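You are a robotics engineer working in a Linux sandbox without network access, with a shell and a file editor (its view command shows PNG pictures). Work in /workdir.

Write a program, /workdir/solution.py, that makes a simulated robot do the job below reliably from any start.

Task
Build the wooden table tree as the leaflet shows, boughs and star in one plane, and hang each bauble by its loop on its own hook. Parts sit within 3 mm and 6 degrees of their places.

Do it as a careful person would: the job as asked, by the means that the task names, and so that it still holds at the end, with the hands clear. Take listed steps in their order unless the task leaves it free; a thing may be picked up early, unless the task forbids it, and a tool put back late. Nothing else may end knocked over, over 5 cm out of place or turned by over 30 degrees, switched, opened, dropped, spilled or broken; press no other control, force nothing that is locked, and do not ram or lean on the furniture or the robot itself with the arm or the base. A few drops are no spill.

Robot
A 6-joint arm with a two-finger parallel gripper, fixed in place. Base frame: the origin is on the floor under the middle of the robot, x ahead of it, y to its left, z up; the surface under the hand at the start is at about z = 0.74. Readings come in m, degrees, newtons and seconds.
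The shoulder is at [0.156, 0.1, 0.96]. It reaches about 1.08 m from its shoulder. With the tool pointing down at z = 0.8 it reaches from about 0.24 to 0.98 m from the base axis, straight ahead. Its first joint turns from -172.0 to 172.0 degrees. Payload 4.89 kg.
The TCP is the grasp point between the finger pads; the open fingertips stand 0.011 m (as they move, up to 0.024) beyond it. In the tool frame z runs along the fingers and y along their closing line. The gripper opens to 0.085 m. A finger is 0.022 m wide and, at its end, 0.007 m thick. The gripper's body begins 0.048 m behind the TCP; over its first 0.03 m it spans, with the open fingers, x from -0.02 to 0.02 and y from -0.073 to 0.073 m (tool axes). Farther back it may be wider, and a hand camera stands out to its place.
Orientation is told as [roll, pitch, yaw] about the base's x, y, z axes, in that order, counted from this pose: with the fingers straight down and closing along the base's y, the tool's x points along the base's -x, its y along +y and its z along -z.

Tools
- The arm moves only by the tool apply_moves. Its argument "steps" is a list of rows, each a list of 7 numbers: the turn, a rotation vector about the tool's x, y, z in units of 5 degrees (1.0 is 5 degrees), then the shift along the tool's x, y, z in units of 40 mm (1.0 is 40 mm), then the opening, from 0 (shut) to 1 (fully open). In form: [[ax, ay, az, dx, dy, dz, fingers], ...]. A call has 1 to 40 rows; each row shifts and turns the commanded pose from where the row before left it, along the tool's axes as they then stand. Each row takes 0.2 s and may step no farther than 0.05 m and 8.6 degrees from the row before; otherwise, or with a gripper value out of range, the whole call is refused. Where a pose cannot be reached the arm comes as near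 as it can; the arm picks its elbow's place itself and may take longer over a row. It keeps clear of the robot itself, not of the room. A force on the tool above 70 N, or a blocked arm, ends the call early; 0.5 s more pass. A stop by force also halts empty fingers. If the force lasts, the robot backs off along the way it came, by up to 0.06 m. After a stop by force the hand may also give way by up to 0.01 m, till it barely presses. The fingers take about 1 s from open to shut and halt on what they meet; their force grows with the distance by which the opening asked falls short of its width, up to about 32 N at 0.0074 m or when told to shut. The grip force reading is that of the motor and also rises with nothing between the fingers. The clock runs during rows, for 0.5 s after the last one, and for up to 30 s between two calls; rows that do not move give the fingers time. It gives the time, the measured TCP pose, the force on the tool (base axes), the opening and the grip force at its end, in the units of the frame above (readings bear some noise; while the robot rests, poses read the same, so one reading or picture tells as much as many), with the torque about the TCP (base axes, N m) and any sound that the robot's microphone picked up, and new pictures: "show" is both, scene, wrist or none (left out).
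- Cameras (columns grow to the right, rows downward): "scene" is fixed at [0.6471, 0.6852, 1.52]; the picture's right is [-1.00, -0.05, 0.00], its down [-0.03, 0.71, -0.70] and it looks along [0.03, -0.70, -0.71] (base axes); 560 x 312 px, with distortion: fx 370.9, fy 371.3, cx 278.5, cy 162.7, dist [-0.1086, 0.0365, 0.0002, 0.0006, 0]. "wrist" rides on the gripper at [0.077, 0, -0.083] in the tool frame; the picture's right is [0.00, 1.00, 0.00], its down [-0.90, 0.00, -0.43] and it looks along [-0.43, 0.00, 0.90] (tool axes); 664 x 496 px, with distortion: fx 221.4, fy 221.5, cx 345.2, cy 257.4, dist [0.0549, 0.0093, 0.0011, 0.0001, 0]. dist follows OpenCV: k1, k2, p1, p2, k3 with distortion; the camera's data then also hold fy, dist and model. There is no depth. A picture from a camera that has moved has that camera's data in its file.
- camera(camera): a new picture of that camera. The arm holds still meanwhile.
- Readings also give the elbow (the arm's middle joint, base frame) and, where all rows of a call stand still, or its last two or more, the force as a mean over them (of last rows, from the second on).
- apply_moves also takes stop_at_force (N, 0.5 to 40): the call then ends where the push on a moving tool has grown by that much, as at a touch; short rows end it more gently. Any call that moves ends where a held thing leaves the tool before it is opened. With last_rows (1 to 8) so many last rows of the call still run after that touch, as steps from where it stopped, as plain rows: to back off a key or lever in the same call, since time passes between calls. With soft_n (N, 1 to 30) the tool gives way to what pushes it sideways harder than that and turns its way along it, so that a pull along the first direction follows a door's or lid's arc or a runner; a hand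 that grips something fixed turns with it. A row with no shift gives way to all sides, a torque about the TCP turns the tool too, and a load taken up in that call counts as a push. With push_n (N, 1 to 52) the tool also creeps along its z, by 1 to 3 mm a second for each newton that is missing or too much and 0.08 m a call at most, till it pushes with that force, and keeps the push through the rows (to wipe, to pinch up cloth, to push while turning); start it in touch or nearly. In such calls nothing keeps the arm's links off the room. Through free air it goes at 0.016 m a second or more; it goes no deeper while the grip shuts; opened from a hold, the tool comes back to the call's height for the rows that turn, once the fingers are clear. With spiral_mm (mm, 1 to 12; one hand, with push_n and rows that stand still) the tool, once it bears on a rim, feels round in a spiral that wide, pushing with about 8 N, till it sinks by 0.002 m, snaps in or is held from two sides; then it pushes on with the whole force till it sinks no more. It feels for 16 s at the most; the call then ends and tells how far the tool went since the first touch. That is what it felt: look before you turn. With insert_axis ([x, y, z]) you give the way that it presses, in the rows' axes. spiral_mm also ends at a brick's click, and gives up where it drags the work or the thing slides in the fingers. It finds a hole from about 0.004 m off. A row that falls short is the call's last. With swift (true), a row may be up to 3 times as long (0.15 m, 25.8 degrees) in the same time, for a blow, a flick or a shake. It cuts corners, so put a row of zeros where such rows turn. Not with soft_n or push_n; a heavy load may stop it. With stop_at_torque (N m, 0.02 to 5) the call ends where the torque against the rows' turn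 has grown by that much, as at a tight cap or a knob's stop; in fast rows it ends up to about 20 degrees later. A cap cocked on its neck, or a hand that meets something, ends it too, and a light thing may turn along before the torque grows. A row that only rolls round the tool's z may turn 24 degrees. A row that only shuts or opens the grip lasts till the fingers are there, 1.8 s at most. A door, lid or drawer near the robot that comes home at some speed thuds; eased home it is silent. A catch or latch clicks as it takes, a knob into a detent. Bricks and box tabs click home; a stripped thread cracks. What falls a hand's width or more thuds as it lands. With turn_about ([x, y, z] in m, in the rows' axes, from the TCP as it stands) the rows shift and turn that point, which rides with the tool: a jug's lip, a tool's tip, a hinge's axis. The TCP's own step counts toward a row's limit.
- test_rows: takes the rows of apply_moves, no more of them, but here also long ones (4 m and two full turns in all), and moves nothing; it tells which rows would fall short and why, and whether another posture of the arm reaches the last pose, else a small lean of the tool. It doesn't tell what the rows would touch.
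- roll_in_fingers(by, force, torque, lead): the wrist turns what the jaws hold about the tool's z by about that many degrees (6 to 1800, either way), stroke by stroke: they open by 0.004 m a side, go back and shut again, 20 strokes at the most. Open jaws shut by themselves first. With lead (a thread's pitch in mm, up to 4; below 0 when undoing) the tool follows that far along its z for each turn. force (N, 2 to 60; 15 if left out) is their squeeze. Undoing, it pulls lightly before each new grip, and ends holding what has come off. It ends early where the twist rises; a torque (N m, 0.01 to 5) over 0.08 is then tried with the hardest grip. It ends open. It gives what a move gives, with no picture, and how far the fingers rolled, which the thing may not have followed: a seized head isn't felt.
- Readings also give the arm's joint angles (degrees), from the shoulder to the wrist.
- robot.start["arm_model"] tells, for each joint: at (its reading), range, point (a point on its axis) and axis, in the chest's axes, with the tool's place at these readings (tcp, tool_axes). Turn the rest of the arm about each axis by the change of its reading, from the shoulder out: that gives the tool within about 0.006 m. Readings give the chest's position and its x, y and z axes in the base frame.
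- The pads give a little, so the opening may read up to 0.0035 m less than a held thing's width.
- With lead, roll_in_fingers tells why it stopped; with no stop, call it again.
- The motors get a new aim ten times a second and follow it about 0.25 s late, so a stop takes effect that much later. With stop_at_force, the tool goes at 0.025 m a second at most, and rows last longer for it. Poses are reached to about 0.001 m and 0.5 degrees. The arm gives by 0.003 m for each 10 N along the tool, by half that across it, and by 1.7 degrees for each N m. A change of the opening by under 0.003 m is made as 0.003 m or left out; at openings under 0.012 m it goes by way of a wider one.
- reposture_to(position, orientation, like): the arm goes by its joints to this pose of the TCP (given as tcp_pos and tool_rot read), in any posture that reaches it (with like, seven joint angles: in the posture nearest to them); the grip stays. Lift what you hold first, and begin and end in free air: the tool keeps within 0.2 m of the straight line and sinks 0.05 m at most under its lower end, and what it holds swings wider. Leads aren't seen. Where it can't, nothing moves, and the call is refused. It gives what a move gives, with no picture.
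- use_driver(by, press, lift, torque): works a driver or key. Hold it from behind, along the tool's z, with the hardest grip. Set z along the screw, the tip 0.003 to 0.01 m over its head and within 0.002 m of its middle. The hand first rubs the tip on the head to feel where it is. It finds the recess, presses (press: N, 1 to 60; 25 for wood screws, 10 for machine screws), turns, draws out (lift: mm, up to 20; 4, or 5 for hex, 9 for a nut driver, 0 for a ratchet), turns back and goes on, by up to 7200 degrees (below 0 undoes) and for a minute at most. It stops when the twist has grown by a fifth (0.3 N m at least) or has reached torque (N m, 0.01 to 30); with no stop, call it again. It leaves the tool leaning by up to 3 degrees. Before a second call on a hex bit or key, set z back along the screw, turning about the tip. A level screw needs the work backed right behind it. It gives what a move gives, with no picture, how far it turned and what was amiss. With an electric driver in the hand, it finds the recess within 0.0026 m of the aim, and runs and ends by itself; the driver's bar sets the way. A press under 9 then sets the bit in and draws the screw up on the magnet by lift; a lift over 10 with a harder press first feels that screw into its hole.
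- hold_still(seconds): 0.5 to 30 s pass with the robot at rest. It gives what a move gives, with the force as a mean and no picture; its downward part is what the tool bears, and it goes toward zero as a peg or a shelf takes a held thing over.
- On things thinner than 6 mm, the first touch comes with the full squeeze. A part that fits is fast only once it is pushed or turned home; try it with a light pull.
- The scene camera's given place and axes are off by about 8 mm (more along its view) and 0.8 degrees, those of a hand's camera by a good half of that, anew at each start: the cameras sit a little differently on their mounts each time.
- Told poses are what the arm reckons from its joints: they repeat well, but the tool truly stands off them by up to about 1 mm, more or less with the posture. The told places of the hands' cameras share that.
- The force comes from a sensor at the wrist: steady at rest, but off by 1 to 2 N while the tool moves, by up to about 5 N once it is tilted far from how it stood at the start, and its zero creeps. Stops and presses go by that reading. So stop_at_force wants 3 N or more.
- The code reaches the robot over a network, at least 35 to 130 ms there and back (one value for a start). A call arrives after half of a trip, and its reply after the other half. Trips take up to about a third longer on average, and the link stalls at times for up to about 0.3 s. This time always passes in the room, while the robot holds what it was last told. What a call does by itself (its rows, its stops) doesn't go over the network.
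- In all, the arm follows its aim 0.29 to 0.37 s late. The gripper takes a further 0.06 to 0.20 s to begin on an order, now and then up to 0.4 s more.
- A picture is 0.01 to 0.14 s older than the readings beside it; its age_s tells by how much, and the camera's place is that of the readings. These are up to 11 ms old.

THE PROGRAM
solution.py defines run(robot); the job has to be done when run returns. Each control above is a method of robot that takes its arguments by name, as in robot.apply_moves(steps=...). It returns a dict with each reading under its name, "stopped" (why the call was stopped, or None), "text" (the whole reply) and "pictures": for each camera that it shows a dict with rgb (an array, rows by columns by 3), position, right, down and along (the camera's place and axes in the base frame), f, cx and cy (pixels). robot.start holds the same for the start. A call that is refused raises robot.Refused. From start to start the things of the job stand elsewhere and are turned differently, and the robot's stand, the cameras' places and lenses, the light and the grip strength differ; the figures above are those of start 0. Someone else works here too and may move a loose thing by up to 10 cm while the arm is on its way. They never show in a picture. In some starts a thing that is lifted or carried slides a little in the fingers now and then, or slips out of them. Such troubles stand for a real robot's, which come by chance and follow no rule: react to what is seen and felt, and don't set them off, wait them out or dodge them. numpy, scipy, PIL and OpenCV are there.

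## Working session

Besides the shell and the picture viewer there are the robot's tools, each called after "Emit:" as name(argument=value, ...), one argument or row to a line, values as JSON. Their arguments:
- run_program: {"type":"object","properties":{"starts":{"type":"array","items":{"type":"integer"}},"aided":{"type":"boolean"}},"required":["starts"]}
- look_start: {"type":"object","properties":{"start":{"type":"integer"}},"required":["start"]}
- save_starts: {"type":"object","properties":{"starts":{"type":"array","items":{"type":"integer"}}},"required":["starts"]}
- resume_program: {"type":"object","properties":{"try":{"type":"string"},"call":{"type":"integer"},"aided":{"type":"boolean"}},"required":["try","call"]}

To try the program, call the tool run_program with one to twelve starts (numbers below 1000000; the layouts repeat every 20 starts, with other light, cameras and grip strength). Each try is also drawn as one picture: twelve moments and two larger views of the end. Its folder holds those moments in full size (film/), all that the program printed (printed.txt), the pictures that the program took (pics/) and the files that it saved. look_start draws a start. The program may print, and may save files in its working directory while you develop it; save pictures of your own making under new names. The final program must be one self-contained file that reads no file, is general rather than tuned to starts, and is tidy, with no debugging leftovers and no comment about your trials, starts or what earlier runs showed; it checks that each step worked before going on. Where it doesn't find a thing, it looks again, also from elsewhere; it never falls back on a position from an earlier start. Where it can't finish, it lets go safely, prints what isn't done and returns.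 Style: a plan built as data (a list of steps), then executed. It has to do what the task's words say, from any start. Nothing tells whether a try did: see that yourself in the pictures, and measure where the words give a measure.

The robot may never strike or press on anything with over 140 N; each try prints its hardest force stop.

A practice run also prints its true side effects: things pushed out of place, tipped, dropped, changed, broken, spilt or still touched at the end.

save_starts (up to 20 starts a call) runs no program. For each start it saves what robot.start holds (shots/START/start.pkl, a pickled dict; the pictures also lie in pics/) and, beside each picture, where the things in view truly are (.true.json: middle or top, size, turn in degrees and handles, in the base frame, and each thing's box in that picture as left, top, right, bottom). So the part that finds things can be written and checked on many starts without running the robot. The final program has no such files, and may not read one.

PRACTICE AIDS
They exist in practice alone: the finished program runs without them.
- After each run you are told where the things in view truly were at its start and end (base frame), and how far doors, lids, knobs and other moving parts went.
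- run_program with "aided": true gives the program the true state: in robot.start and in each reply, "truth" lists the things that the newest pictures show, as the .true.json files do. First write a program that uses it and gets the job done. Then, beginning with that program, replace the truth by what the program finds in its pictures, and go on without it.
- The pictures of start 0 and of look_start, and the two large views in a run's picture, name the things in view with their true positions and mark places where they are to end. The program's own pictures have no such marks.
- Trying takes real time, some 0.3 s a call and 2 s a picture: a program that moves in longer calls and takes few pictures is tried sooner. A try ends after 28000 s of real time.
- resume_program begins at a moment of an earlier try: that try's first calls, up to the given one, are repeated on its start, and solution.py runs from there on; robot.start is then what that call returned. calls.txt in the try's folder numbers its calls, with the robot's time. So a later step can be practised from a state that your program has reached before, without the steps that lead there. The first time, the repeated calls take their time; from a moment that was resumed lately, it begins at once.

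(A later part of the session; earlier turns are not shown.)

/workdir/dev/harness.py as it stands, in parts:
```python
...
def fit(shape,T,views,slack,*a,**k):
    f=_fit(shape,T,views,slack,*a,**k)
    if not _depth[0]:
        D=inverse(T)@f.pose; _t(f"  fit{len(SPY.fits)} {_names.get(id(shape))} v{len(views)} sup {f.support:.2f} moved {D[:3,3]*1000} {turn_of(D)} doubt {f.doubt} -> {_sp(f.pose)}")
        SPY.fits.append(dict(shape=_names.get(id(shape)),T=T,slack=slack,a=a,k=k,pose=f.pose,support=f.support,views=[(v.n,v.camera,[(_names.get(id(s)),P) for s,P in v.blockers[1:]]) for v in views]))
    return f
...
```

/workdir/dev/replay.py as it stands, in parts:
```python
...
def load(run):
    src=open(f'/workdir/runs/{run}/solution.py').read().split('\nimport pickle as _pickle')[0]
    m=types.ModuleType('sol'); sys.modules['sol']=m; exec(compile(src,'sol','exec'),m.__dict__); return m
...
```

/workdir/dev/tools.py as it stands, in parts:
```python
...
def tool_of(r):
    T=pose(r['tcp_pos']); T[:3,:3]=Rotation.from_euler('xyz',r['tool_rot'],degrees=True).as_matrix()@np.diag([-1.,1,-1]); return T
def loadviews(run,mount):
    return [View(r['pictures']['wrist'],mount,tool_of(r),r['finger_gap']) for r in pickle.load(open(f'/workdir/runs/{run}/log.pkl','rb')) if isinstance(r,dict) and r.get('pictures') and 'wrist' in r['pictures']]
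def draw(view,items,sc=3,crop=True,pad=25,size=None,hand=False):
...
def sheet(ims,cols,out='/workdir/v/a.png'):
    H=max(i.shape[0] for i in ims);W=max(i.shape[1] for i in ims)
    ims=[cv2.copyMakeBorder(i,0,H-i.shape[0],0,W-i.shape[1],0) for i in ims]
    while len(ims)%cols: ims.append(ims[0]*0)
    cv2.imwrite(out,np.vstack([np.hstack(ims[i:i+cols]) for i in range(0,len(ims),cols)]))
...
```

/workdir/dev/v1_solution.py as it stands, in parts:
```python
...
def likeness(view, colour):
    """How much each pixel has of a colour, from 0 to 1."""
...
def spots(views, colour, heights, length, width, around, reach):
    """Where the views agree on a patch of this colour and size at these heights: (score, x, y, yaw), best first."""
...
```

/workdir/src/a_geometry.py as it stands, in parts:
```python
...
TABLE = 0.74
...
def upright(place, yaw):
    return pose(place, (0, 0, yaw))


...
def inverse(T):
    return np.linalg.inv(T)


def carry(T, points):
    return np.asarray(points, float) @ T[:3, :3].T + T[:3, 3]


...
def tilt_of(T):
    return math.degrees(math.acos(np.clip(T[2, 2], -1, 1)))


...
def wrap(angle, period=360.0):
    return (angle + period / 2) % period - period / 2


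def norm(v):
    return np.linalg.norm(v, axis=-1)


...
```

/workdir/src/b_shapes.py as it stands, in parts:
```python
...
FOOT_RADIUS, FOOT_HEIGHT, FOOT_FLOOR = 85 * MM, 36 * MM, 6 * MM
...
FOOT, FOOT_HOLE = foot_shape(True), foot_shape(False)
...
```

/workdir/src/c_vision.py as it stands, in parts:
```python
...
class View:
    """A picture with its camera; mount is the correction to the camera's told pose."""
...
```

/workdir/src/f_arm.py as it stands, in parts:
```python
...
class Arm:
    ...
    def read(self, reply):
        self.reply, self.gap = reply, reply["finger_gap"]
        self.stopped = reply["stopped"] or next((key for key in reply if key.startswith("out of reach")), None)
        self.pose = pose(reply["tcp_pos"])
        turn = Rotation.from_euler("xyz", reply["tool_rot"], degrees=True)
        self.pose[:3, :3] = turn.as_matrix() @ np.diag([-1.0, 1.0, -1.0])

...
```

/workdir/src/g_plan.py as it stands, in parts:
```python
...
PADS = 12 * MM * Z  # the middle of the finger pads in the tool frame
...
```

View /workdir/v/b.png

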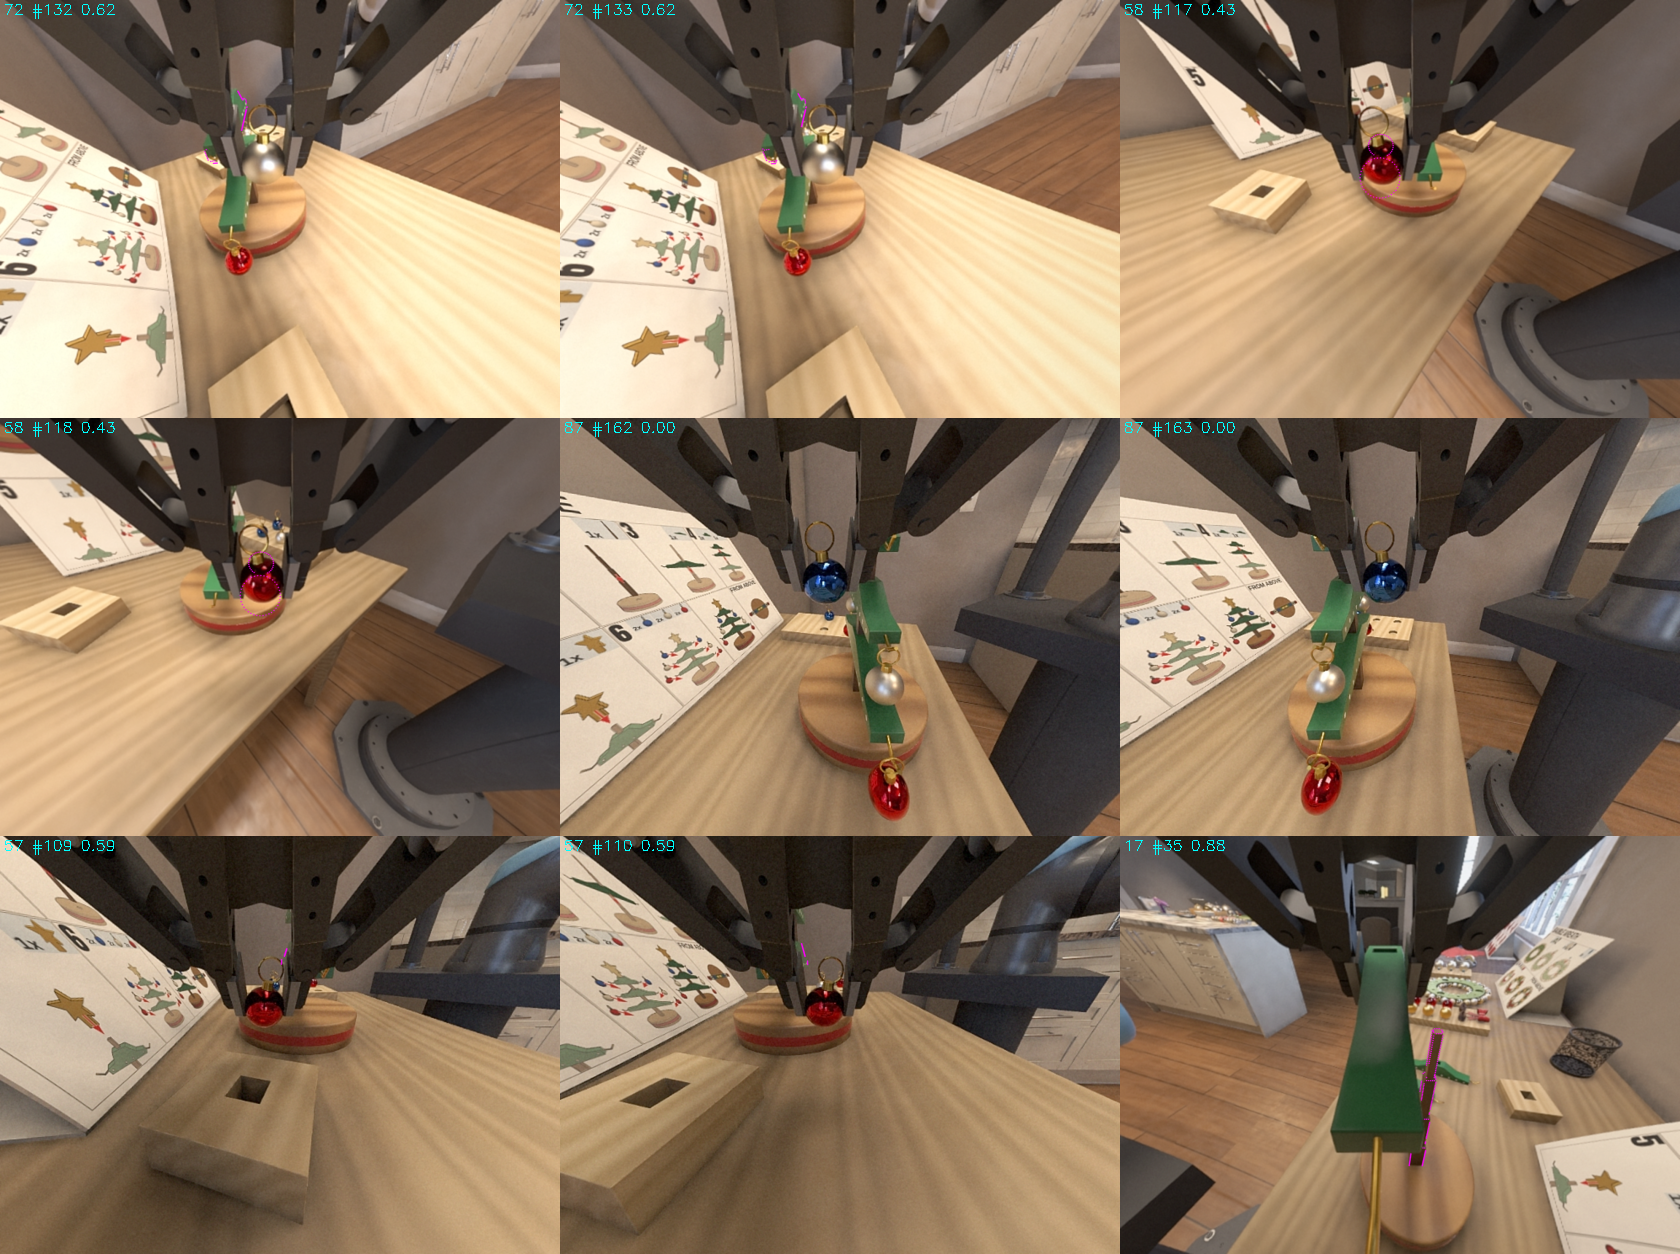

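View /workdir/v/a.png

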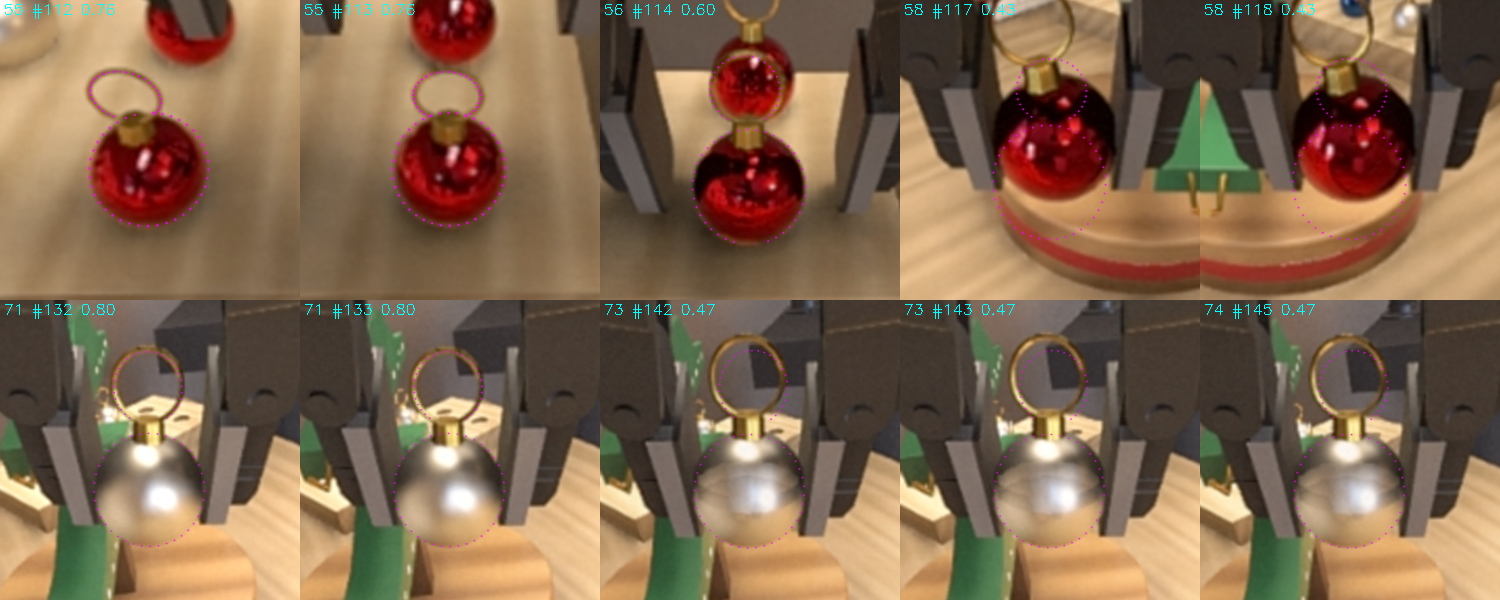

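```bash
cd /workdir && cat dev/t32.py; cat > dev/t33.py <<'E'
exec(open('/workdir/dev/tools.py').read())
# true in-hand poses over time (centre in the tool frame, tilt, yaw) for each grasp, shown only where it changed
for run in sys.argv[1:]:
    L=pickle.load(open(f'/workdir/runs/{run}/log.pkl','rb')); first=None; last=None
    for r in L:
        held=r['call']=='apply_moves' and r['args']['steps'][-1][6]==0 and r['finger_gap']>0.005
        if not held:
            if r.get('pictures') and 'truth' in r: prev=r
            first=None; continue
        if not r.get('pictures'): continue
        T=tool_of(r); pad=carry(T,PADS)
        key={0.024:'bough',0.016:'trunk',0.014:'star',0.028:'bauble'}; w=min(key,key=lambda k:abs(k-r['finger_gap']-.0002))
        pick=lambda r,pad:min([t for t in r['truth'] if key[w] in t['name'] and 'board' not in t['name'] and 'block' not in t['name']] or [None],key=lambda t:0 if t is None else norm(np.array(t['centre'])-pad))
        t=pick(r,pad)
        if t is None or norm(np.array(t['centre'])-pad)>0.06: continue
        if first is None:
            T0=tool_of(prev); t0=pick(prev,carry(T0,PADS)); first=last=(carry(inverse(T0),t0['centre'])*1000,t0['tilt'])
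        c=carry(inverse(T),t['centre'])*1000
        if norm(c-last[0])>2.4: print(run,r['n'],t['name'],'d tool',(c-first[0]).round(1),'d world',(T[:3,:3]@(c-first[0])).round(1),'tilt',t['tilt'],'lean %.0f'%(180-tilt_of(T)),'was lean %.0f'%(180-tilt_of(T0))); last=(c,t['tilt'])
E
python3 dev/t33.py $(cd runs; ls -d 011* 015* 017* 019*)
```

```text
exec(open('dev/tools.py').read())
import re
# in-hand estimate against truth, at each check_load
for run in sys.argv[1:]:
    L,F=runlog(run); last=None; out=[]
    T=open(f'runs/{run}/trace.txt').read().split('\n'); fits=[]
    for l in T:
        m=re.match(r'  fit(\d+) ',l)
        if m: fits.append(int(m[1]))
        m=re.match(r'  load (SLID)? ?\[(.*?)\]',l)
        if m:
            c=[F[i] for i in fits[-2:] if tuple(F[i]['slack'][:2]) in ((.3,1.5),(2,2),(.5,2),(1.5,2))]
            f=c[-1] if len(c)==1 or c[-1]['support']>c[0]['support']+.08 else c[0]
            n=f['views'][-1][0]; tool=tool_of(L[n]); P=tool@f['pose']; h={'TRUNK':.133,'STAR':.0363,'BAUBLE':.0094}.get(f['shape'],.017)
            cen=carry(P,h*Z); tr=min(L[n]['truth'],key=lambda t:norm(np.array(t['centre'])-cen)+(0 if f['shape'][:4].lower() in t['name'] and 'block' not in t['name'] else 1))
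            e=(cen-tr['centre'])@P[:3,:3]*1000
            if norm(e)>2.2 or m[1] or f['support']<.65: out.append(f"#{n} {f['shape'][:4]} {f['support']:.2f} e{np.round(e,1)} t{tilt_of(P):.0f}/{tr['tilt']}{' S' if m[1] else ''}".replace('  ',' '))
            fits=[]
    print(run,' | '.join(out))
011_start4 74 medium fir bough d tool [2.5 1.  6.4] d world [-0.5  1.4 -6.8] tilt 7 lean 30 was lean 30
011_start5 75 short fir bough d tool [5.  0.4 9.6] d world [  0.1   0.7 -10.8] tilt 7 lean 30 was lean 30
015_start2 129 looped silver bauble d tool [-2.1  1.2 -0.5] d world [ 1.6 -1.2  1.5] tilt 6 lean 31 was lean 30
015_start4 37 long fir bough d tool [ 0.7 -0.2  3.7] d world [ 0.7  1.1 -3.5] tilt 3 lean 30 was lean 30
015_start4 54 medium fir bough d tool [ 1.4 -0.   3.3] d world [ 0.3  0.4 -3.6] tilt 4 lean 30 was lean 30
015_start4 131 looped silver bauble d tool [-0.1 -0.2 -3.4] d world [0.4 1.6 3. ] tilt 7 lean 31 was lean 30
015_start5 18 stepped tree trunk d tool [3.9 0.8 1.5] d world [-1.5 -0.6 -3.9] tilt 1 lean 48 was lean 48
015_start5 52 medium fir bough d tool [1.3 0.7 3.5] d world [-0.1  0.9 -3.7] tilt 4 lean 30 was lean 30
017_start10 42 long fir bough d tool [1.2 2.  0.6] d world [-1.9  1.1 -1.1] tilt 0 lean 30 was lean 30
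017_start10 111 looped red bauble d tool [-1.7  2.  -0.9] d world [ 0.7 -1.7  2.1] tilt 11 lean 46 was lean 35
017_start10 150 looped silver bauble d tool [-1.7  0.6 -2.1] d world [-0.1  0.8  2.6] tilt 5 lean 30 was lean 30
017_start12 58 medium fir bough d tool [ 0.4 -2.2  1.7] d world [ 2.   1.1 -1.7] tilt 1 lean 31 was lean 30
017_start12 109 looped red bauble d tool [ 0.2  1.  -5.2] d world [0.3 3.1 4.3] tilt 10 lean 32 was lean 30
017_start12 121 looped red bauble d tool [ 0.   1.  -4.1] d world [-0.6 -1.6  3.8] tilt 6 lean 20 was lean 20
017_start6 136 looped silver bauble d tool [-0.7  1.7 -2.1] d world [ 0.5 -1.7  2.1] tilt 6 lean 31 was lean 30
017_start7 37 long fir bough d tool [ 1.6 -0.9  2.8] d world [ 0.8 -0.2 -3.3] tilt 2 lean 30 was lean 30
019_start23 37 long fir bough d tool [-1.9 -1.2 -1. ] d world [ 1.4 -0.8  1.8] tilt 0 lean 31 was lean 32
019_start23 54 medium fir bough d tool [-0.2  0.1  3. ] d world [ 1.6  0.6 -2.5] tilt 4 lean 30 was lean 30
019_start23 132 looped silver bauble d tool [ 0.4 -1.1 -3.6] d world [1.4 2.  2.9] tilt 8 lean 26 was lean 25
019_start23 142 looped silver bauble d tool [ 0.6 -0.6 -9.9] d world [4.1 2.9 8.6] tilt 8 lean 26 was lean 25
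019_start25 81 short fir bough d tool [ 2.1 -1.6  2. ] d world [ 0.6 -1.6 -2.8] tilt 2 lean 30 was lean 30
019_start25 85 short fir bough d tool [ 3.4 -1.5  5.3] d world [ 1.1 -1.  -6.3] tilt 2 lean 33 was lean 30
019_start25 117 looped red bauble d tool [ 0.   0.4 -8. ] d world [2.2 1.6 7.5] tilt 10 lean 20 was lean 20
019_start26 35 long fir bough d tool [ 1.6  1.5 -1.5] d world [-1.4 -2.2  0.5] tilt 0 lean 30 was lean 30
019_start26 70 short fir bough d tool [ 1.6  1.4 -1.2] d world [-1.3 -2.   0.3] tilt 0 lean 30 was lean 30
019_start27 37 long fir bough d tool [2.1 1.2 2. ] d world [-1.4 -0.4 -2.8] tilt 3 lean 29 was lean 30
019_start27 71 short fir bough d tool [ 4.5 -0.6  6.6] d world [ 0.4 -0.8 -8. ] tilt 5 lean 30 was lean 30
019_start27 118 looped red bauble d tool [-0.2  0.4 -3.1] d world [-0.8 -1.1  2.8] tilt 5 lean 30 was lean 30
019_start28 19 stepped tree trunk d tool [-1.4 -1.3  1.5] d world [2.4 0.4 0.1] tilt 0 lean 48 was lean 48
019_start28 37 long fir bough d tool [-2.3  0.6  0.7] d world [1.3 2.  0.6] tilt 1 lean 30 was lean 30
019_start28 55 medium fir bough d tool [-2.4 -0.1  1.6] d world [ 2.3  1.8 -0.2] tilt 0 lean 30 was lean 30
019_start28 126 looped red bauble d tool [-2.   0.9 -1.1] d world [0.1 1.6 1.9] tilt 1 lean 31 was lean 30
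019_start28 135 looped silver bauble d tool [ 1.7 -1.2 -2. ] d world [1.1 2.5 0.8] tilt 7 lean 32 was lean 30
019_start28 147 looped silver bauble d tool [-2.5 -0.  -0.5] d world [1.4 1.2 1.7] tilt 9 lean 29 was lean 30
019_start33 56 long fir bough d tool [2.2 0.3 5.3] d world [ 0.5  0.5 -5.7] tilt 0 lean 30 was lean 30
019_start33 58 long fir bough d tool [ 7.6 -0.4 14.4] d world [  1.6   4.8 -15.5] tilt 26 lean 10 was lean 30
019_start34 60 medium fir bough d tool [1.1 0.3 3. ] d world [-0.1  0.6 -3.1] tilt 2 lean 30 was lean 30
019_start34 133 looped silver bauble d tool [-1.2  2.4 -0.4] d world [ 2.  -1.5  1. ] tilt 10 lean 31 was lean 30
019_start35 41 long fir bough d tool [ 1.6  2.4 -0.6] d world [-2.9 -0.1 -0.2] tilt 0 lean 30 was lean 30
019_start35 59 medium fir bough d tool [ 1.7  2.2 -1.3] d world [-2.9 -0.6  0.3] tilt 0 lean 30 was lean 30
019_start35 76 short fir bough d tool [-0.6 -2.3 -1. ] d world [ 1.9 -1.3  1.2] tilt 0 lean 31 was lean 32
019_start35 135 looped silver bauble d tool [-2.4 -0.6 -0.4] d world [-1.7 -1.2  1.4] tilt 5 lean 32 was lean 30
019_start37 119 looped red bauble d tool [-1.   0.4 -2.4] d world [-0.4 -0.4  2.6] tilt 5 lean 29 was lean 30
```

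```bash
cd /workdir && for r in $(cd runs; ls -d 015* 017* 019*); do echo -n "$r: "; awk '/== take/{p=$3} /^  load/{ if (p ~ /red|silver|blue/) { s=$0; gsub(/SLID|load|\[|\]/," ",s); split(s,a," "); printf "%.1f/%.0f ", a[3],a[4] } } /== take (red|silver|blue)/{printf "| "}' runs/$r/trace.txt; echo; done; for r in $(cd runs; ls -d 015* 017* 019*); do echo -n "$r: "; awk '/== take/{p=$3} /^  load/{ if (p !~ /red|silver|blue/) { s=$0; gsub(/SLID|load|\[|\]/," ",s); split(s,a," "); printf "%.1f/%.0f ", a[3],a[5] } } /== take (trunk|long|med|sho|star)/{printf "| "}' runs/$r/trace.txt; echo; done
```

```text
015_start2: | 1.0/-11 0.0/-0 | 0.1/-2 -0.0/-0 | 0.8/-7 -0.1/0 | 0.4/-8 0.3/0 | 0.0/-2 0.1/-0 | 0.4/-2 -0.0/-0 
015_start3: | 
015_start4: | 0.4/-9 -0.4/-1 | 0.6/10 0.2/1 | 2.1/-8 0.4/1 | | | 
015_start5: | | | | 
017_start10: | 0.6/-6 0.2/-4 | 0.3/3 0.1/-0 | 0.7/6 0.0/-0 | 1.8/-6 0.1/0 | -0.1/-1 0.4/0 | 0.9/4 -0.2/-0 
017_start11: | 0.3/-6 -0.4/1 | 0.5/-2 -0.0/0 | -0.3/-4 0.3/1 | 0.8/4 -0.2/0 | -0.6/-1 -0.2/-0 | 0.2/1 0.2/-0 
017_start12: | 4.1/-9 0.8/-0 | 2.0/-6 -0.1/0 | 1.4/-7 0.1/0 | 0.2/-7 -0.2/0 | 0.9/-0 0.1/-0 | -0.0/-10 -0.1/-4 
017_start13: | 1.5/8 -0.4/-0 | 
017_start6: | 1.2/6 0.1/-1 | 0.6/-9 0.1/-0 | 1.1/-4 0.2/-2 | | | | 
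017_start7: 
017_start8: 
017_start9: | 0.2/5 -0.3/-1 | 0.9/6 0.8/-0 | 0.0/8 -0.1/-0 | 0.9/7 0.1/-1 | -0.1/5 0.1/-1 | -0.1/-0 -0.1/-0 
019_start23: | 0.8/1 -0.1/1 | 1.3/5 -0.0/0 | 2.3/0 
019_start24: 
019_start25: | 
019_start26: | 0.3/3 0.2/0 | 0.9/1 1.2/0 | -0.2/-2 -0.1/-0 | 1.0/8 -0.3/-0 | 0.2/10 0.1/-0 | 1.0/5 -0.3/0 
019_start27: | 0.6/5 0.1/-0 | 1.4/-6 1.1/1 | 0.3/6 -0.3/-0 | 0.6/-3 -0.3/-0 | -0.3/-0 0.0/0 | 0.8/-3 -0.1/0 
019_start28: | 1.0/7 0.1/4 | 0.9/5 -0.0/-0 | 0.9/-6 0.0/0 | 0.8/9 0.0/-0 | 0.7/-10 0.2/0 | 1.0/-4 -0.5/0 
019_start33: 
019_start34: | 0.2/2 0.0/1 | 1.9/-8 0.0/0 | 0.2/-8 0.3/-1 | 1.2/-5 0.1/0 | 0.9/4 -0.1/-2 | 0.2/0 0.2/-0 
019_start35: | 0.8/3 -0.0/-0 | 0.3/2 -0.3/-0 | 1.3/-4 0.3/0 | 0.4/1 0.1/1 | 1.1/-7 -1.2/0 -1.2/1 -0.3/-5 | 1.1/-5 0.1/0 
019_start36: | -0.4/1 -0.1/-0 | 0.4/1 -0.3/0 | 0.1/-3 0.4/0 | 0.9/-4 0.1/0 | -0.2/-2 0.3/-0 | 0.1/-3 -0.2/-0 
019_start37: | 0.8/-6 -0.0/0 | 1.6/-5 0.2/-6 | 0.7/-4 -0.1/0 | -0.2/-4 0.4/0 | 0.4/-1 0.5/1 | 1.5/-1 0.1/1 
019_start38: | 1.3/9 -1.2/0 0.3/1 | 0.1/2 0.4/0 | 1.3/7 0.3/-1 | 0.1/-4 -0.0/1 | 1.2/5 -0.2/-0 | 1.3/7 0.3/0 
015_start2: | -0.1/1 -0.3/0 -0.0/0 | 0.0/0 0.1/0 -0.4/-0 | 0.2/0 -0.1/0 -0.2/0 | 0.3/-0 0.1/0 0.1/0 | -0.3/-0 0.2/0 -0.4/-0 
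015_start3: | -0.7/0 0.1/-0 0.1/0 | | 0.3/0 0.3/0 -0.1/-0 | 0.1/0 -0.0/-0 -0.0/0 | -0.3/0 0.4/0 0.0/-0 | 0.2/0 0.0/-0 -0.1/0 
015_start4: | 0.1/-0 1.1/1 0.5/0 | -4.4/3 0.3/-0 -0.1/-0 | -3.9/4 0.1/0 -0.3/-0 | -0.2/-0 0.1/-0 0.0/-0 | 0.1/-0 0.0/0 -0.3/-0 
015_start5: | -3.4/-1 -0.3/-1 0.1/0 | -0.4/0 0.1/0 -0.1/-0 | -4.5/4 -0.3/0 0.1/0 | -0.1/0 -0.1/0 0.1/-0 | 0.2/0 -0.2/-1 1.9/-5 
017_start10: | -1.4/-1 -0.2/0 -0.1/0 | -0.6/0 0.2/-0 -0.3/-0 | -0.2/0 0.1/0 0.0/0 | -0.2/0 0.2/0 0.0/0 | -0.3/-0 0.1/0 0.1/0 
017_start11: | 0.4/0 0.0/0 -0.2/0 | 0.2/-0 -0.1/0 -0.2/-0 | 0.1/0 -0.3/0 -0.1/0 | -0.4/-0 0.2/0 -0.0/0 | -0.5/-0 -0.5/2 0.6/0 
017_start12: | 0.1/-1 -0.0/-0 -0.3/0 | -0.0/1 0.2/0 -0.2/-0 | -1.5/1 -0.1/0 -0.1/0 | -0.6/-0 -0.1/-0 0.0/0 | -2.2/-6 0.0/0 0.6/-1 
017_start13: | -0.1/-0 -0.3/-0 -0.1/0 | -0.4/0 -0.1/0 -0.1/-0 | -0.1/0 0.0/0 -0.1/-0 | -0.6/0 0.2/0 0.0/0 | -0.4/-0 -0.2/0 0.2/0 
017_start6: | 0.2/-1 -0.2/-0 -0.2/0 | -0.2/0 -0.0/-0 0.3/-0 | -0.2/0 0.1/-0 -0.2/0 | -0.2/1 -0.0/0 -0.2/-1 | -0.2/0 0.0/0 -0.3/0 
017_start7: | -0.5/0 -0.1/-0 -0.5/0 | -3.5/3 0.3/-0 0.0/-0 | -0.1/-0 0.0/0 -0.0/0 | 
017_start8: | 0.5/0 0.1/-0 -0.2/0 | 0.1/1 -0.1/-0 -0.1/-0 | -0.1/0 -0.1/0 -0.3/0 | 
017_start9: | -0.1/0 -0.1/0 -0.1/0 | 0.6/0 0.0/0 -0.3/-0 | -0.2/0 0.2/-0 -0.0/-0 | 0.1/0 0.1/0 -0.1/-0 | 0.1/-0 -0.1/-0 -0.2/0 
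019_start23: | 0.3/-0 -0.3/-0 0.1/0 | 1.3/0 0.0/0 -0.0/-0 | 0.3/0 -2.6/3 -0.0/-0 | -0.2/1 0.2/0 0.2/0 | -0.4/-6 -2.4/-0 -0.0/-0 
019_start24: 
019_start25: | 0.4/-1 -0.2/-0 0.1/0 | -0.6/0 -0.2/0 -0.2/-0 | -0.4/-0 -0.1/0 -0.1/-0 | -2.6/3 -3.5/1 -0.1/-0 | -0.2/-0 -0.2/-0 0.2/0 
019_start26: | 1.2/-0 -0.1/-0 0.1/0 | 0.3/-0 -0.1/0 0.1/0 | 0.0/0 -0.2/-0 -0.2/0 | 0.9/0 0.0/-0 0.0/-0 | 0.2/0 0.2/0 -0.3/-0 
019_start27: | -0.2/-0 0.2/-0 -0.0/0 | -0.4/0 -2.2/2 0.2/0 | -0.4/0 -0.1/0 -0.1/0 | -7.5/5 0.2/0 -0.2/-0 | -0.2/-0 0.2/-0 0.1/-0 
019_start28: | 0.9/0 0.6/-0 -0.2/0 | 0.0/0 0.1/0 -0.0/-0 | -0.5/-0 0.3/0 0.2/0 | -0.2/0 -0.0/0 0.2/0 | 0.2/-0 0.1/-0 0.1/0 
019_start33: | 0.3/0 -0.1/0 -0.0/0 | 0.1/1 -0.2/-0 -5.3/0 -10.8/6 0.0/0 
019_start34: | -0.1/0 0.1/0 -0.1/0 | -0.8/0 0.3/0 -0.1/-0 | -0.3/0 -2.7/3 -0.2/-0 | -0.4/0 -0.0/0 -0.2/-0 | -2.2/-4 -0.1/0 0.1/0 
019_start35: | -0.2/-1 -0.1/-0 0.1/0 | 0.1/0 -0.1/-0 0.2/-0 | 0.0/0 -0.2/0 0.0/-0 | 1.3/1 0.4/0 0.0/0 | -0.1/-0 -0.1/-0 -0.5/1 
019_start36: | 0.8/-0 0.1/0 -0.2/0 | -0.3/-0 -0.1/0 -0.1/0 | -0.3/0 -0.3/0 0.1/0 | -0.2/0 -0.4/0 0.3/0 | -1.0/-0 0.0/0 -0.0/-0 
019_start37: | 0.2/0 -0.1/-0 0.0/0 | 0.2/0 -0.1/0 -0.1/-0 | -0.0/0 0.4/0 -0.1/-0 | 0.0/-0 0.1/0 -0.0/0 | -0.3/-0 -0.1/0 -0.3/0 
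019_start38: | 0.6/-1 -0.2/0 0.1/0 | -0.4/0 0.3/0 -0.2/0 | 0.1/0 -0.1/0 0.2/0 | -0.0/0 0.0/0 -0.2/0 | 0.1/-0 -0.0/-0 -0.1/0 
```

```bash
cd /workdir
grep -A12 "== search long" runs/019_start35/trace.txt | sed 's/doubt \[[^]]*\]//' | cut -c1-170; cat > /tmp/a.py <<'E'
exec(open('/workdir/dev/tools.py').read())
V=loadviews('019_start24',None)
for v in V[:4]:
    P=spots([v],'dark',[TABLE+FOOT_HEIGHT],0.018,0.018,(0.578,-0.181),0.45)[:5]
    for s,x,y,_ in P:
        print('%.2f %.3f %.3f'%(s,x,y),[round(fit(FOOT,upright((x,y,TABLE),t),[v],(8,8,0,0,0,15)).support,2) for t in (0,45)],[round(fit(FOOT,upright((x,y,TABLE),t),[v],(8,8,6,0,0,15)).support,2) for t in (0,45)])
    print()
sheet([draw(v,[(FOOT,upright((0.578,-0.181,TABLE),-24))],sc=1,crop=False)[::-1,::-1] for v in V[:2]],2)
E
python3 /tmp/a.py
```

```text
== search long bough after #32
    #33 t=107.3 9r {'show': 'wrist'} [ 792.   110.5 1014.3] F[0.4, 1.2, -0.6] gap 0.0443   
    #34 t=109.6 8r {'show': 'wrist'} [ 775.5   57.1 1015. ] F[0.7, 1.0, 0.7] gap 0.0443   
    #35 t=112.0 8r {'show': 'wrist'} [ 799.9    7.2 1014.8] F[-0.1, 0.0, 0.6] gap 0.0443   
  find long bough [933.18  92.62 740.  ] yaw 127.86 up [0. 0.] 2.2s
  way long bough cost 0.24 n1 lean 30 grip [-28.28   0.    29.28] att [0. 0. 0.] 0.0s
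    #36 t=118.3 22r {'show': 'wrist'} [950.9 143.2 819.7] F[1.1, 0.4, -0.5] gap 0.0443   
    #37 t=120.0 4r {'show': 'wrist'} [916.  115.  819.3] F[1.1, 1.1, -0.9] gap 0.0443   
  fit12 long bough v2 sup 0.83 moved [ 0.1  -0.02 -0.08] [0.   0.   0.06]  -> [933.22  92.53 739.92] yaw -52.08 up [0. 0.]
    #38 t=123.9 15r {'stop_at_force': 3.5, 'show': 'wrist'} [916.3 115.  769.4] F[1.7, 1.1, -0.6] gap 0.0443   
  fit13 long bough v1 sup 0.82 moved [-0.27  0.04  0.09] [ 0.  0. -0.]  -> [933.1   92.77 740.01] yaw -52.09 up [0. 0.]
  fit14 long bough v3 sup 0.82 moved [-0.04  0.03  0.05] [ 0.    0.   -0.01]  -> [933.22  92.58 739.98] yaw -52.09 up [0. 0.]
    #39 t=126.0 2r  [916.3 115.  769.5] F[1.5, 1.3, -0.3] gap 0.0241   
0.76 0.584 -0.184 [np.float64(0.48), np.float64(0.46)] [np.float64(0.92), np.float64(0.92)]
0.76 0.356 -0.322 [np.float64(0.5), np.float64(0.42)] [np.float64(0.49), np.float64(0.42)]
0.74 0.479 -0.349 [np.float64(0.43), np.float64(0.42)] [np.float64(0.4), np.float64(0.39)]
0.74 0.389 -0.274 [np.float64(0.39), np.float64(0.44)] [np.float64(0.44), np.float64(0.51)]
0.71 0.440 -0.394 [np.float64(0.37), np.float64(0.38)] [np.float64(0.41), np.float64(0.4)]

0.78 0.479 -0.349 [np.float64(0.45), np.float64(0.44)] [np.float64(0.37), np.float64(0.47)]
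0.77 0.350 -0.322 [np.float64(0.33), np.float64(0.39)] [np.float64(0.33), np.float64(0.39)]
0.76 0.440 -0.394 [np.float64(0.39), np.float64(0.51)] [np.float64(0.37), np.float64(0.48)]
0.76 0.389 -0.274 [np.float64(0.44), np.float64(0.38)] [np.float64(0.41), np.float64(0.33)]
0.75 0.581 -0.184 [np.float64(0.62), np.float64(0.67)] [np.float64(0.91), np.float64(0.91)]

0.81 0.581 -0.190 [np.float64(0.67), np.float64(0.66)] [np.float64(0.94), np.float64(0.96)]
0.75 0.392 -0.280 [np.float64(0.48), np.float64(0.46)] [np.float64(0.48), np.float64(0.42)]
0.71 0.479 -0.352 [np.float64(0.32), np.float64(0.32)] [np.float64(0.39), np.float64(0.28)]
0.70 0.440 -0.397 [np.float64(0.53), np.float64(0.47)] [np.float64(0.57), np.float64(0.52)]
0.62 0.734 -0.472 [np.float64(0.42), np.float64(0.48)] [np.float64(0.45), np.float64(0.49)]

0.82 0.581 -0.178 [np.float64(0.69), np.float64(0.68)] [np.float64(0.95), np.float64(0.97)]
0.80 0.476 -0.346 [np.float64(0.41), np.float64(0.54)] [np.float64(0.46), np.float64(0.52)]
0.77 0.437 -0.391 [np.float64(0.48), np.float64(0.32)] [np.float64(0.48), np.float64(0.41)]
0.68 0.386 -0.274 [np.float64(0.3), np.float64(0.36)] [np.float64(0.33), np.float64(0.36)]
0.66 0.863 -0.091 [np.float64(0.29), np.float64(0.41)] [np.float64(0.31), np.float64(0.43)]
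```

View /workdir/v/a.png

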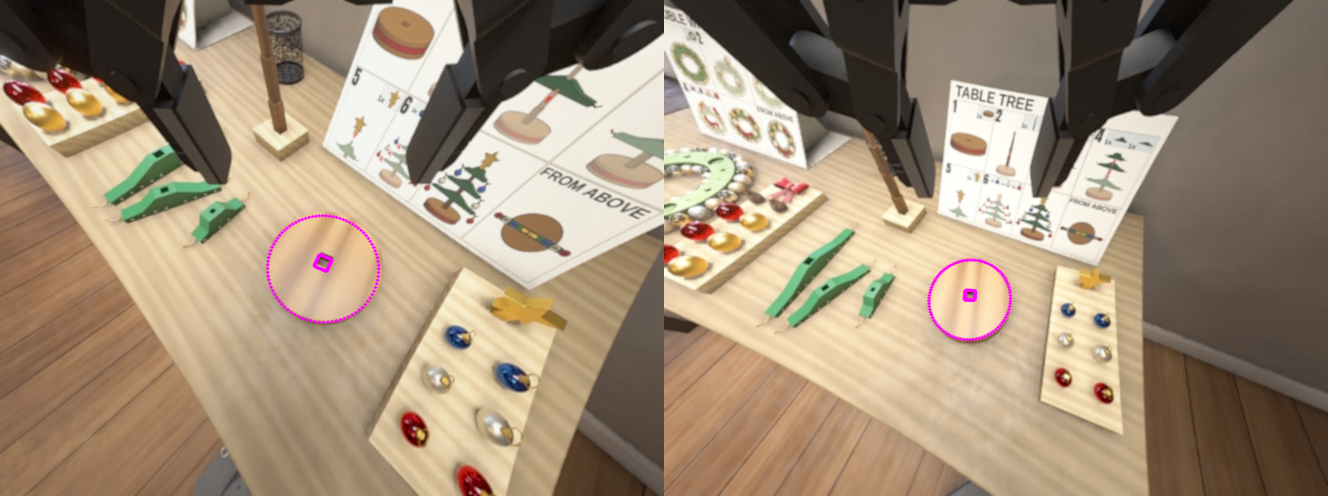

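```bash
cd /workdir && cat > dev/t34.py <<'E'
exec(open('/workdir/dev/tools.py').read())
# things that moved while not near the fingers
for run in sys.argv[1:]:
    try: L=pickle.load(open(f'/workdir/runs/{run}/log.pkl','rb'))
    except Exception: continue
    last={}
    for i,r in enumerate(L):
        if not isinstance(r,dict) or not r.get('pictures') or 'truth' not in r: continue
        for t in r['truth']:
            k=t['name']
            if 'bauble' in k and 'board' not in k or 'cone' in k: continue
            if k in last:
                j,u=last[k]; d=np.array(t['centre'])-u['centre']
                if norm(d[:2])>0.012 and abs(d[2])<0.003 and t['centre'][2]<0.89:
                    print(run,k,'between',j,i,'t',L[j]['time'],r['time'],'moved',d.round(3),'turn',wrap(t['yaw']-u['yaw']),'hand dist %.2f %.2f'%(norm(np.array(L[j]['tcp_pos'])-u['centre']),norm(np.array(r['tcp_pos'])-u['centre'])))
            last[k]=(i,t)
E
python3 dev/t34.py $(cd runs; ls -d 0*)
```

```text
002_start0 round tree foot between 4 6 t 9.0 13.6 moved [-0.05 -0.02  0.  ] turn 0.0 hand dist 0.35 0.06
011_start1 medium fir bough between 54 55 t 149.4 158.2 moved [-0.    0.07  0.  ] turn 2.0 hand dist 0.35 0.08
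015_start3 long fir bough between 33 36 t 108.6 114.8 moved [-0.09  0.03  0.  ] turn 12.0 hand dist 0.03 0.25
018_start15 long fir bough between 20 23 t 79.2 86.1 moved [-0.03 -0.    0.  ] turn 8.0 hand dist 0.02 0.11
018_start17 long fir bough between 20 23 t 77.2 83.7 moved [-0.01 -0.01  0.  ] turn 5.0 hand dist 0.02 0.11
018_start17 medium fir bough between 25 31 t 89.1 100.3 moved [-0.   -0.04  0.  ] turn -12.0 hand dist 0.02 0.27
019_start25 medium fir bough between 51 52 t 154.7 165.2 moved [ 0.07 -0.03  0.  ] turn 2.0 hand dist 0.38 0.08
019_start28 short fir bough between 65 66 t 221.7 228.4 moved [0.05 0.04 0.  ] turn -7.0 hand dist 0.30 0.08
019_start33 round tree foot between 39 56 t 140.0 177.6 moved [-0.01  0.01  0.  ] turn 0.0 hand dist 0.17 0.32
019_start35 long fir bough between 30 31 t 94.2 103.0 moved [0.09 0.03 0.  ] turn -2.0 hand dist 0.42 0.08
```

```bash
cd /workdir && grep -c . runs/010_start0/trace.txt; grep -E "== search|FOOT" runs/010_start0/trace.txt | sed 's/doubt \[[^]]*\]//' | cut -c1-170 | head; grep -l "== search" runs/*/trace.txt | while read f; do echo $f $(grep "== search" $f | cut -c4-40 | head -3); done; cat dev/t16.py; cat /tmp/f.py | head -30; cat dev/replay.py
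```

```text
495
  find FOOT [592.19  -0.76 740.  ] yaw 8.04 up [0. 0.] 0.2s
  find FOOT [592.18   3.24 740.  ] yaw 9.52 up [0. 0.] 1.1s
  fit9 FOOT v2 sup 0.83 moved [-0.08  0.3  -0.12] [ 0.    0.   -0.47]  -> [592.05   3.52 739.88] yaw 9.05 up [0. 0.]
  fit10 FOOT_HOLE v2 sup 1.00 moved [ 0.16 -0.03 -0.22] [ 0.    0.   -0.11]  -> [592.21   3.51 739.66] yaw 8.94 up [0. 0.]
runs/011_start1/trace.txt search medium bough after #56
runs/015_start3/trace.txt search long bough after #38
runs/015_start4/trace.txt search silver bauble 1 after #139 search silver bauble 1 after #148 search silver bauble 1 after #157
runs/019_start23/trace.txt search foot after #133
runs/019_start25/trace.txt search medium bough after #53
runs/019_start28/trace.txt search short bough after #67
runs/019_start33/trace.txt search foot after #57 search foot after #66 search foot after #69
runs/019_start35/trace.txt search long bough after #32 search foot after #163 search foot after #173
runs/019_start38/trace.txt search foot after #110
exec(open('dev/tools.py').read())
import time
def world(n):
    ts=truths(n); g=lambda name,z,i=0:upright((*true_of(ts,name)[i]['centre'][:2],z),true_of(ts,name)[i]['yaw'])
    W={'table':(TABLETOP,pose((0,0,TABLE))),'leaflet':(LEAFLET,g('leaflet',TABLE)@pose((0,-.0997,0))),'foot':(FOOT,g('foot',TABLE)),'board':(BOARD,g('board',TABLE)),'holder':(HOLDER,g('stepped',TABLE)),'trunk':(TRUNK,g('stepped',.745)),'star':(STAR,g('star',.766))}
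    for b in BOUGH_HALVES: W[b]=(KINDS[b].shape,g(b.split()[0],TABLE))
    for c in BAUBLE_BOUGHS:
        for i in (0,1): W[f'{c} bauble {i+1}']=(BAUBLE,g('looped '+c,.776,i))
    return W
def lean(G): return round(180-tilt_of(G))
if __name__=='__main__':
  for n in range(int(sys.argv[1]),20,2):
    for plane in (0,90):
        W=world(n); out=f'{n:2d} {plane:2d} {wrap(yaw_of(W["foot"][1])+plane-yaw_of(W["leaflet"][1]),180):4.0f} '; t0=time.time()
        for s in PLAN:
            k=KINDS[s.part]; w=best_way(s,W,[W[s.part][1]@upright((0,0,0),y) for y in range(0,360,k.period)],grips(k))
            out+=(' --      ' if w is None else f'{w[0]:4.1f}({lean(w[2])}){len(w[1])}')
            W[s.part]=(k.shape,W[s.onto][1]@upright(s.place,plane if s.part=='trunk' else 0))
        print(out,round(time.time()-t0,1))
import sys
src=open('/workdir/dev/t16.py').read().replace("range(int(sys.argv[1]),20,2)","map(int,sys.argv[1:])")
exec(src)
import sys,pickle,os,types
# replays a logged run through its own solution.py and saves every route() question
def load(run):
    src=open(f'/workdir/runs/{run}/solution.py').read().split('\nimport pickle as _pickle')[0]
    m=types.ModuleType('sol'); sys.modules['sol']=m; exec(compile(src,'sol','exec'),m.__dict__); return m
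class Done(Exception): pass
class Fake:
    class Refused(Exception): pass
    def __init__(s,run): s.L=pickle.load(open(f'/workdir/runs/{run}/log.pkl','rb')); s.start=s.L[0]; s.n=0
    def __getattr__(s,name):
        def call(**kw):
            s.n+=1
            if s.n>=len(s.L): raise Done
            return s.L[s.n]
        return call
if __name__=='__main__':
  for run in sys.argv[1:]:
    m=load(run); R=Fake(run); Q=[]; r0=m.route
    names={id(v):k for k,v in m.__dict__.items() if isinstance(v,m.Shape)}; names.update({id(k.shape):n for n,k in m.KINDS.items() if 'bough' in n})
    def route(things,start,goal,gap,load):
        r=r0(things,start,goal,gap,load); Q.append(dict(n=R.n,things=[(names[id(s)],T) for s,T in things],start=start,goal=goal,gap=gap,load=load and (names[id(load[0])],load[1]),ok=r is not None)); return r
    m.route=route
    try: m.run(R)
    except Done: pass
    pickle.dump(Q,open(f'/workdir/runs/{run}/routes.pkl','wb'))
```

```bash
cd /workdir
cat > /tmp/a.py <<'E'
exec(open('/workdir/dev/tools.py').read())
ims=[]
for n,k,c in ((14,47,'red'),(15,58,'silver'),(16,52,'silver'),(16,63,'blue'),(17,78,'blue'),(15,47,'brown'),(16,51,'gold'),(14,58,'green')):
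    L=pickle.load(open(f'/workdir/runs/018_start{n}/log.pkl','rb')); r=L[k]; v=View(r['pictures']['wrist'],None,tool_of(r),r['finger_gap'])
    im=np.ascontiguousarray(v.image.astype(np.uint8)[::-1,::-1,::-1]); lk=np.ascontiguousarray((likeness(v,c)*255).astype(np.uint8)[::-1,::-1,None].repeat(3,2)); cv2.putText(lk,f'{n} {c}',(5,20),0,.7,(0,255,255),2)
    ims+=[cv2.resize(x,None,fx=.66,fy=.66,interpolation=cv2.INTER_AREA) for x in (im,lk)]
sheet(ims,4)
E
python3 /tmp/a.py
```

```text
(no output)
```

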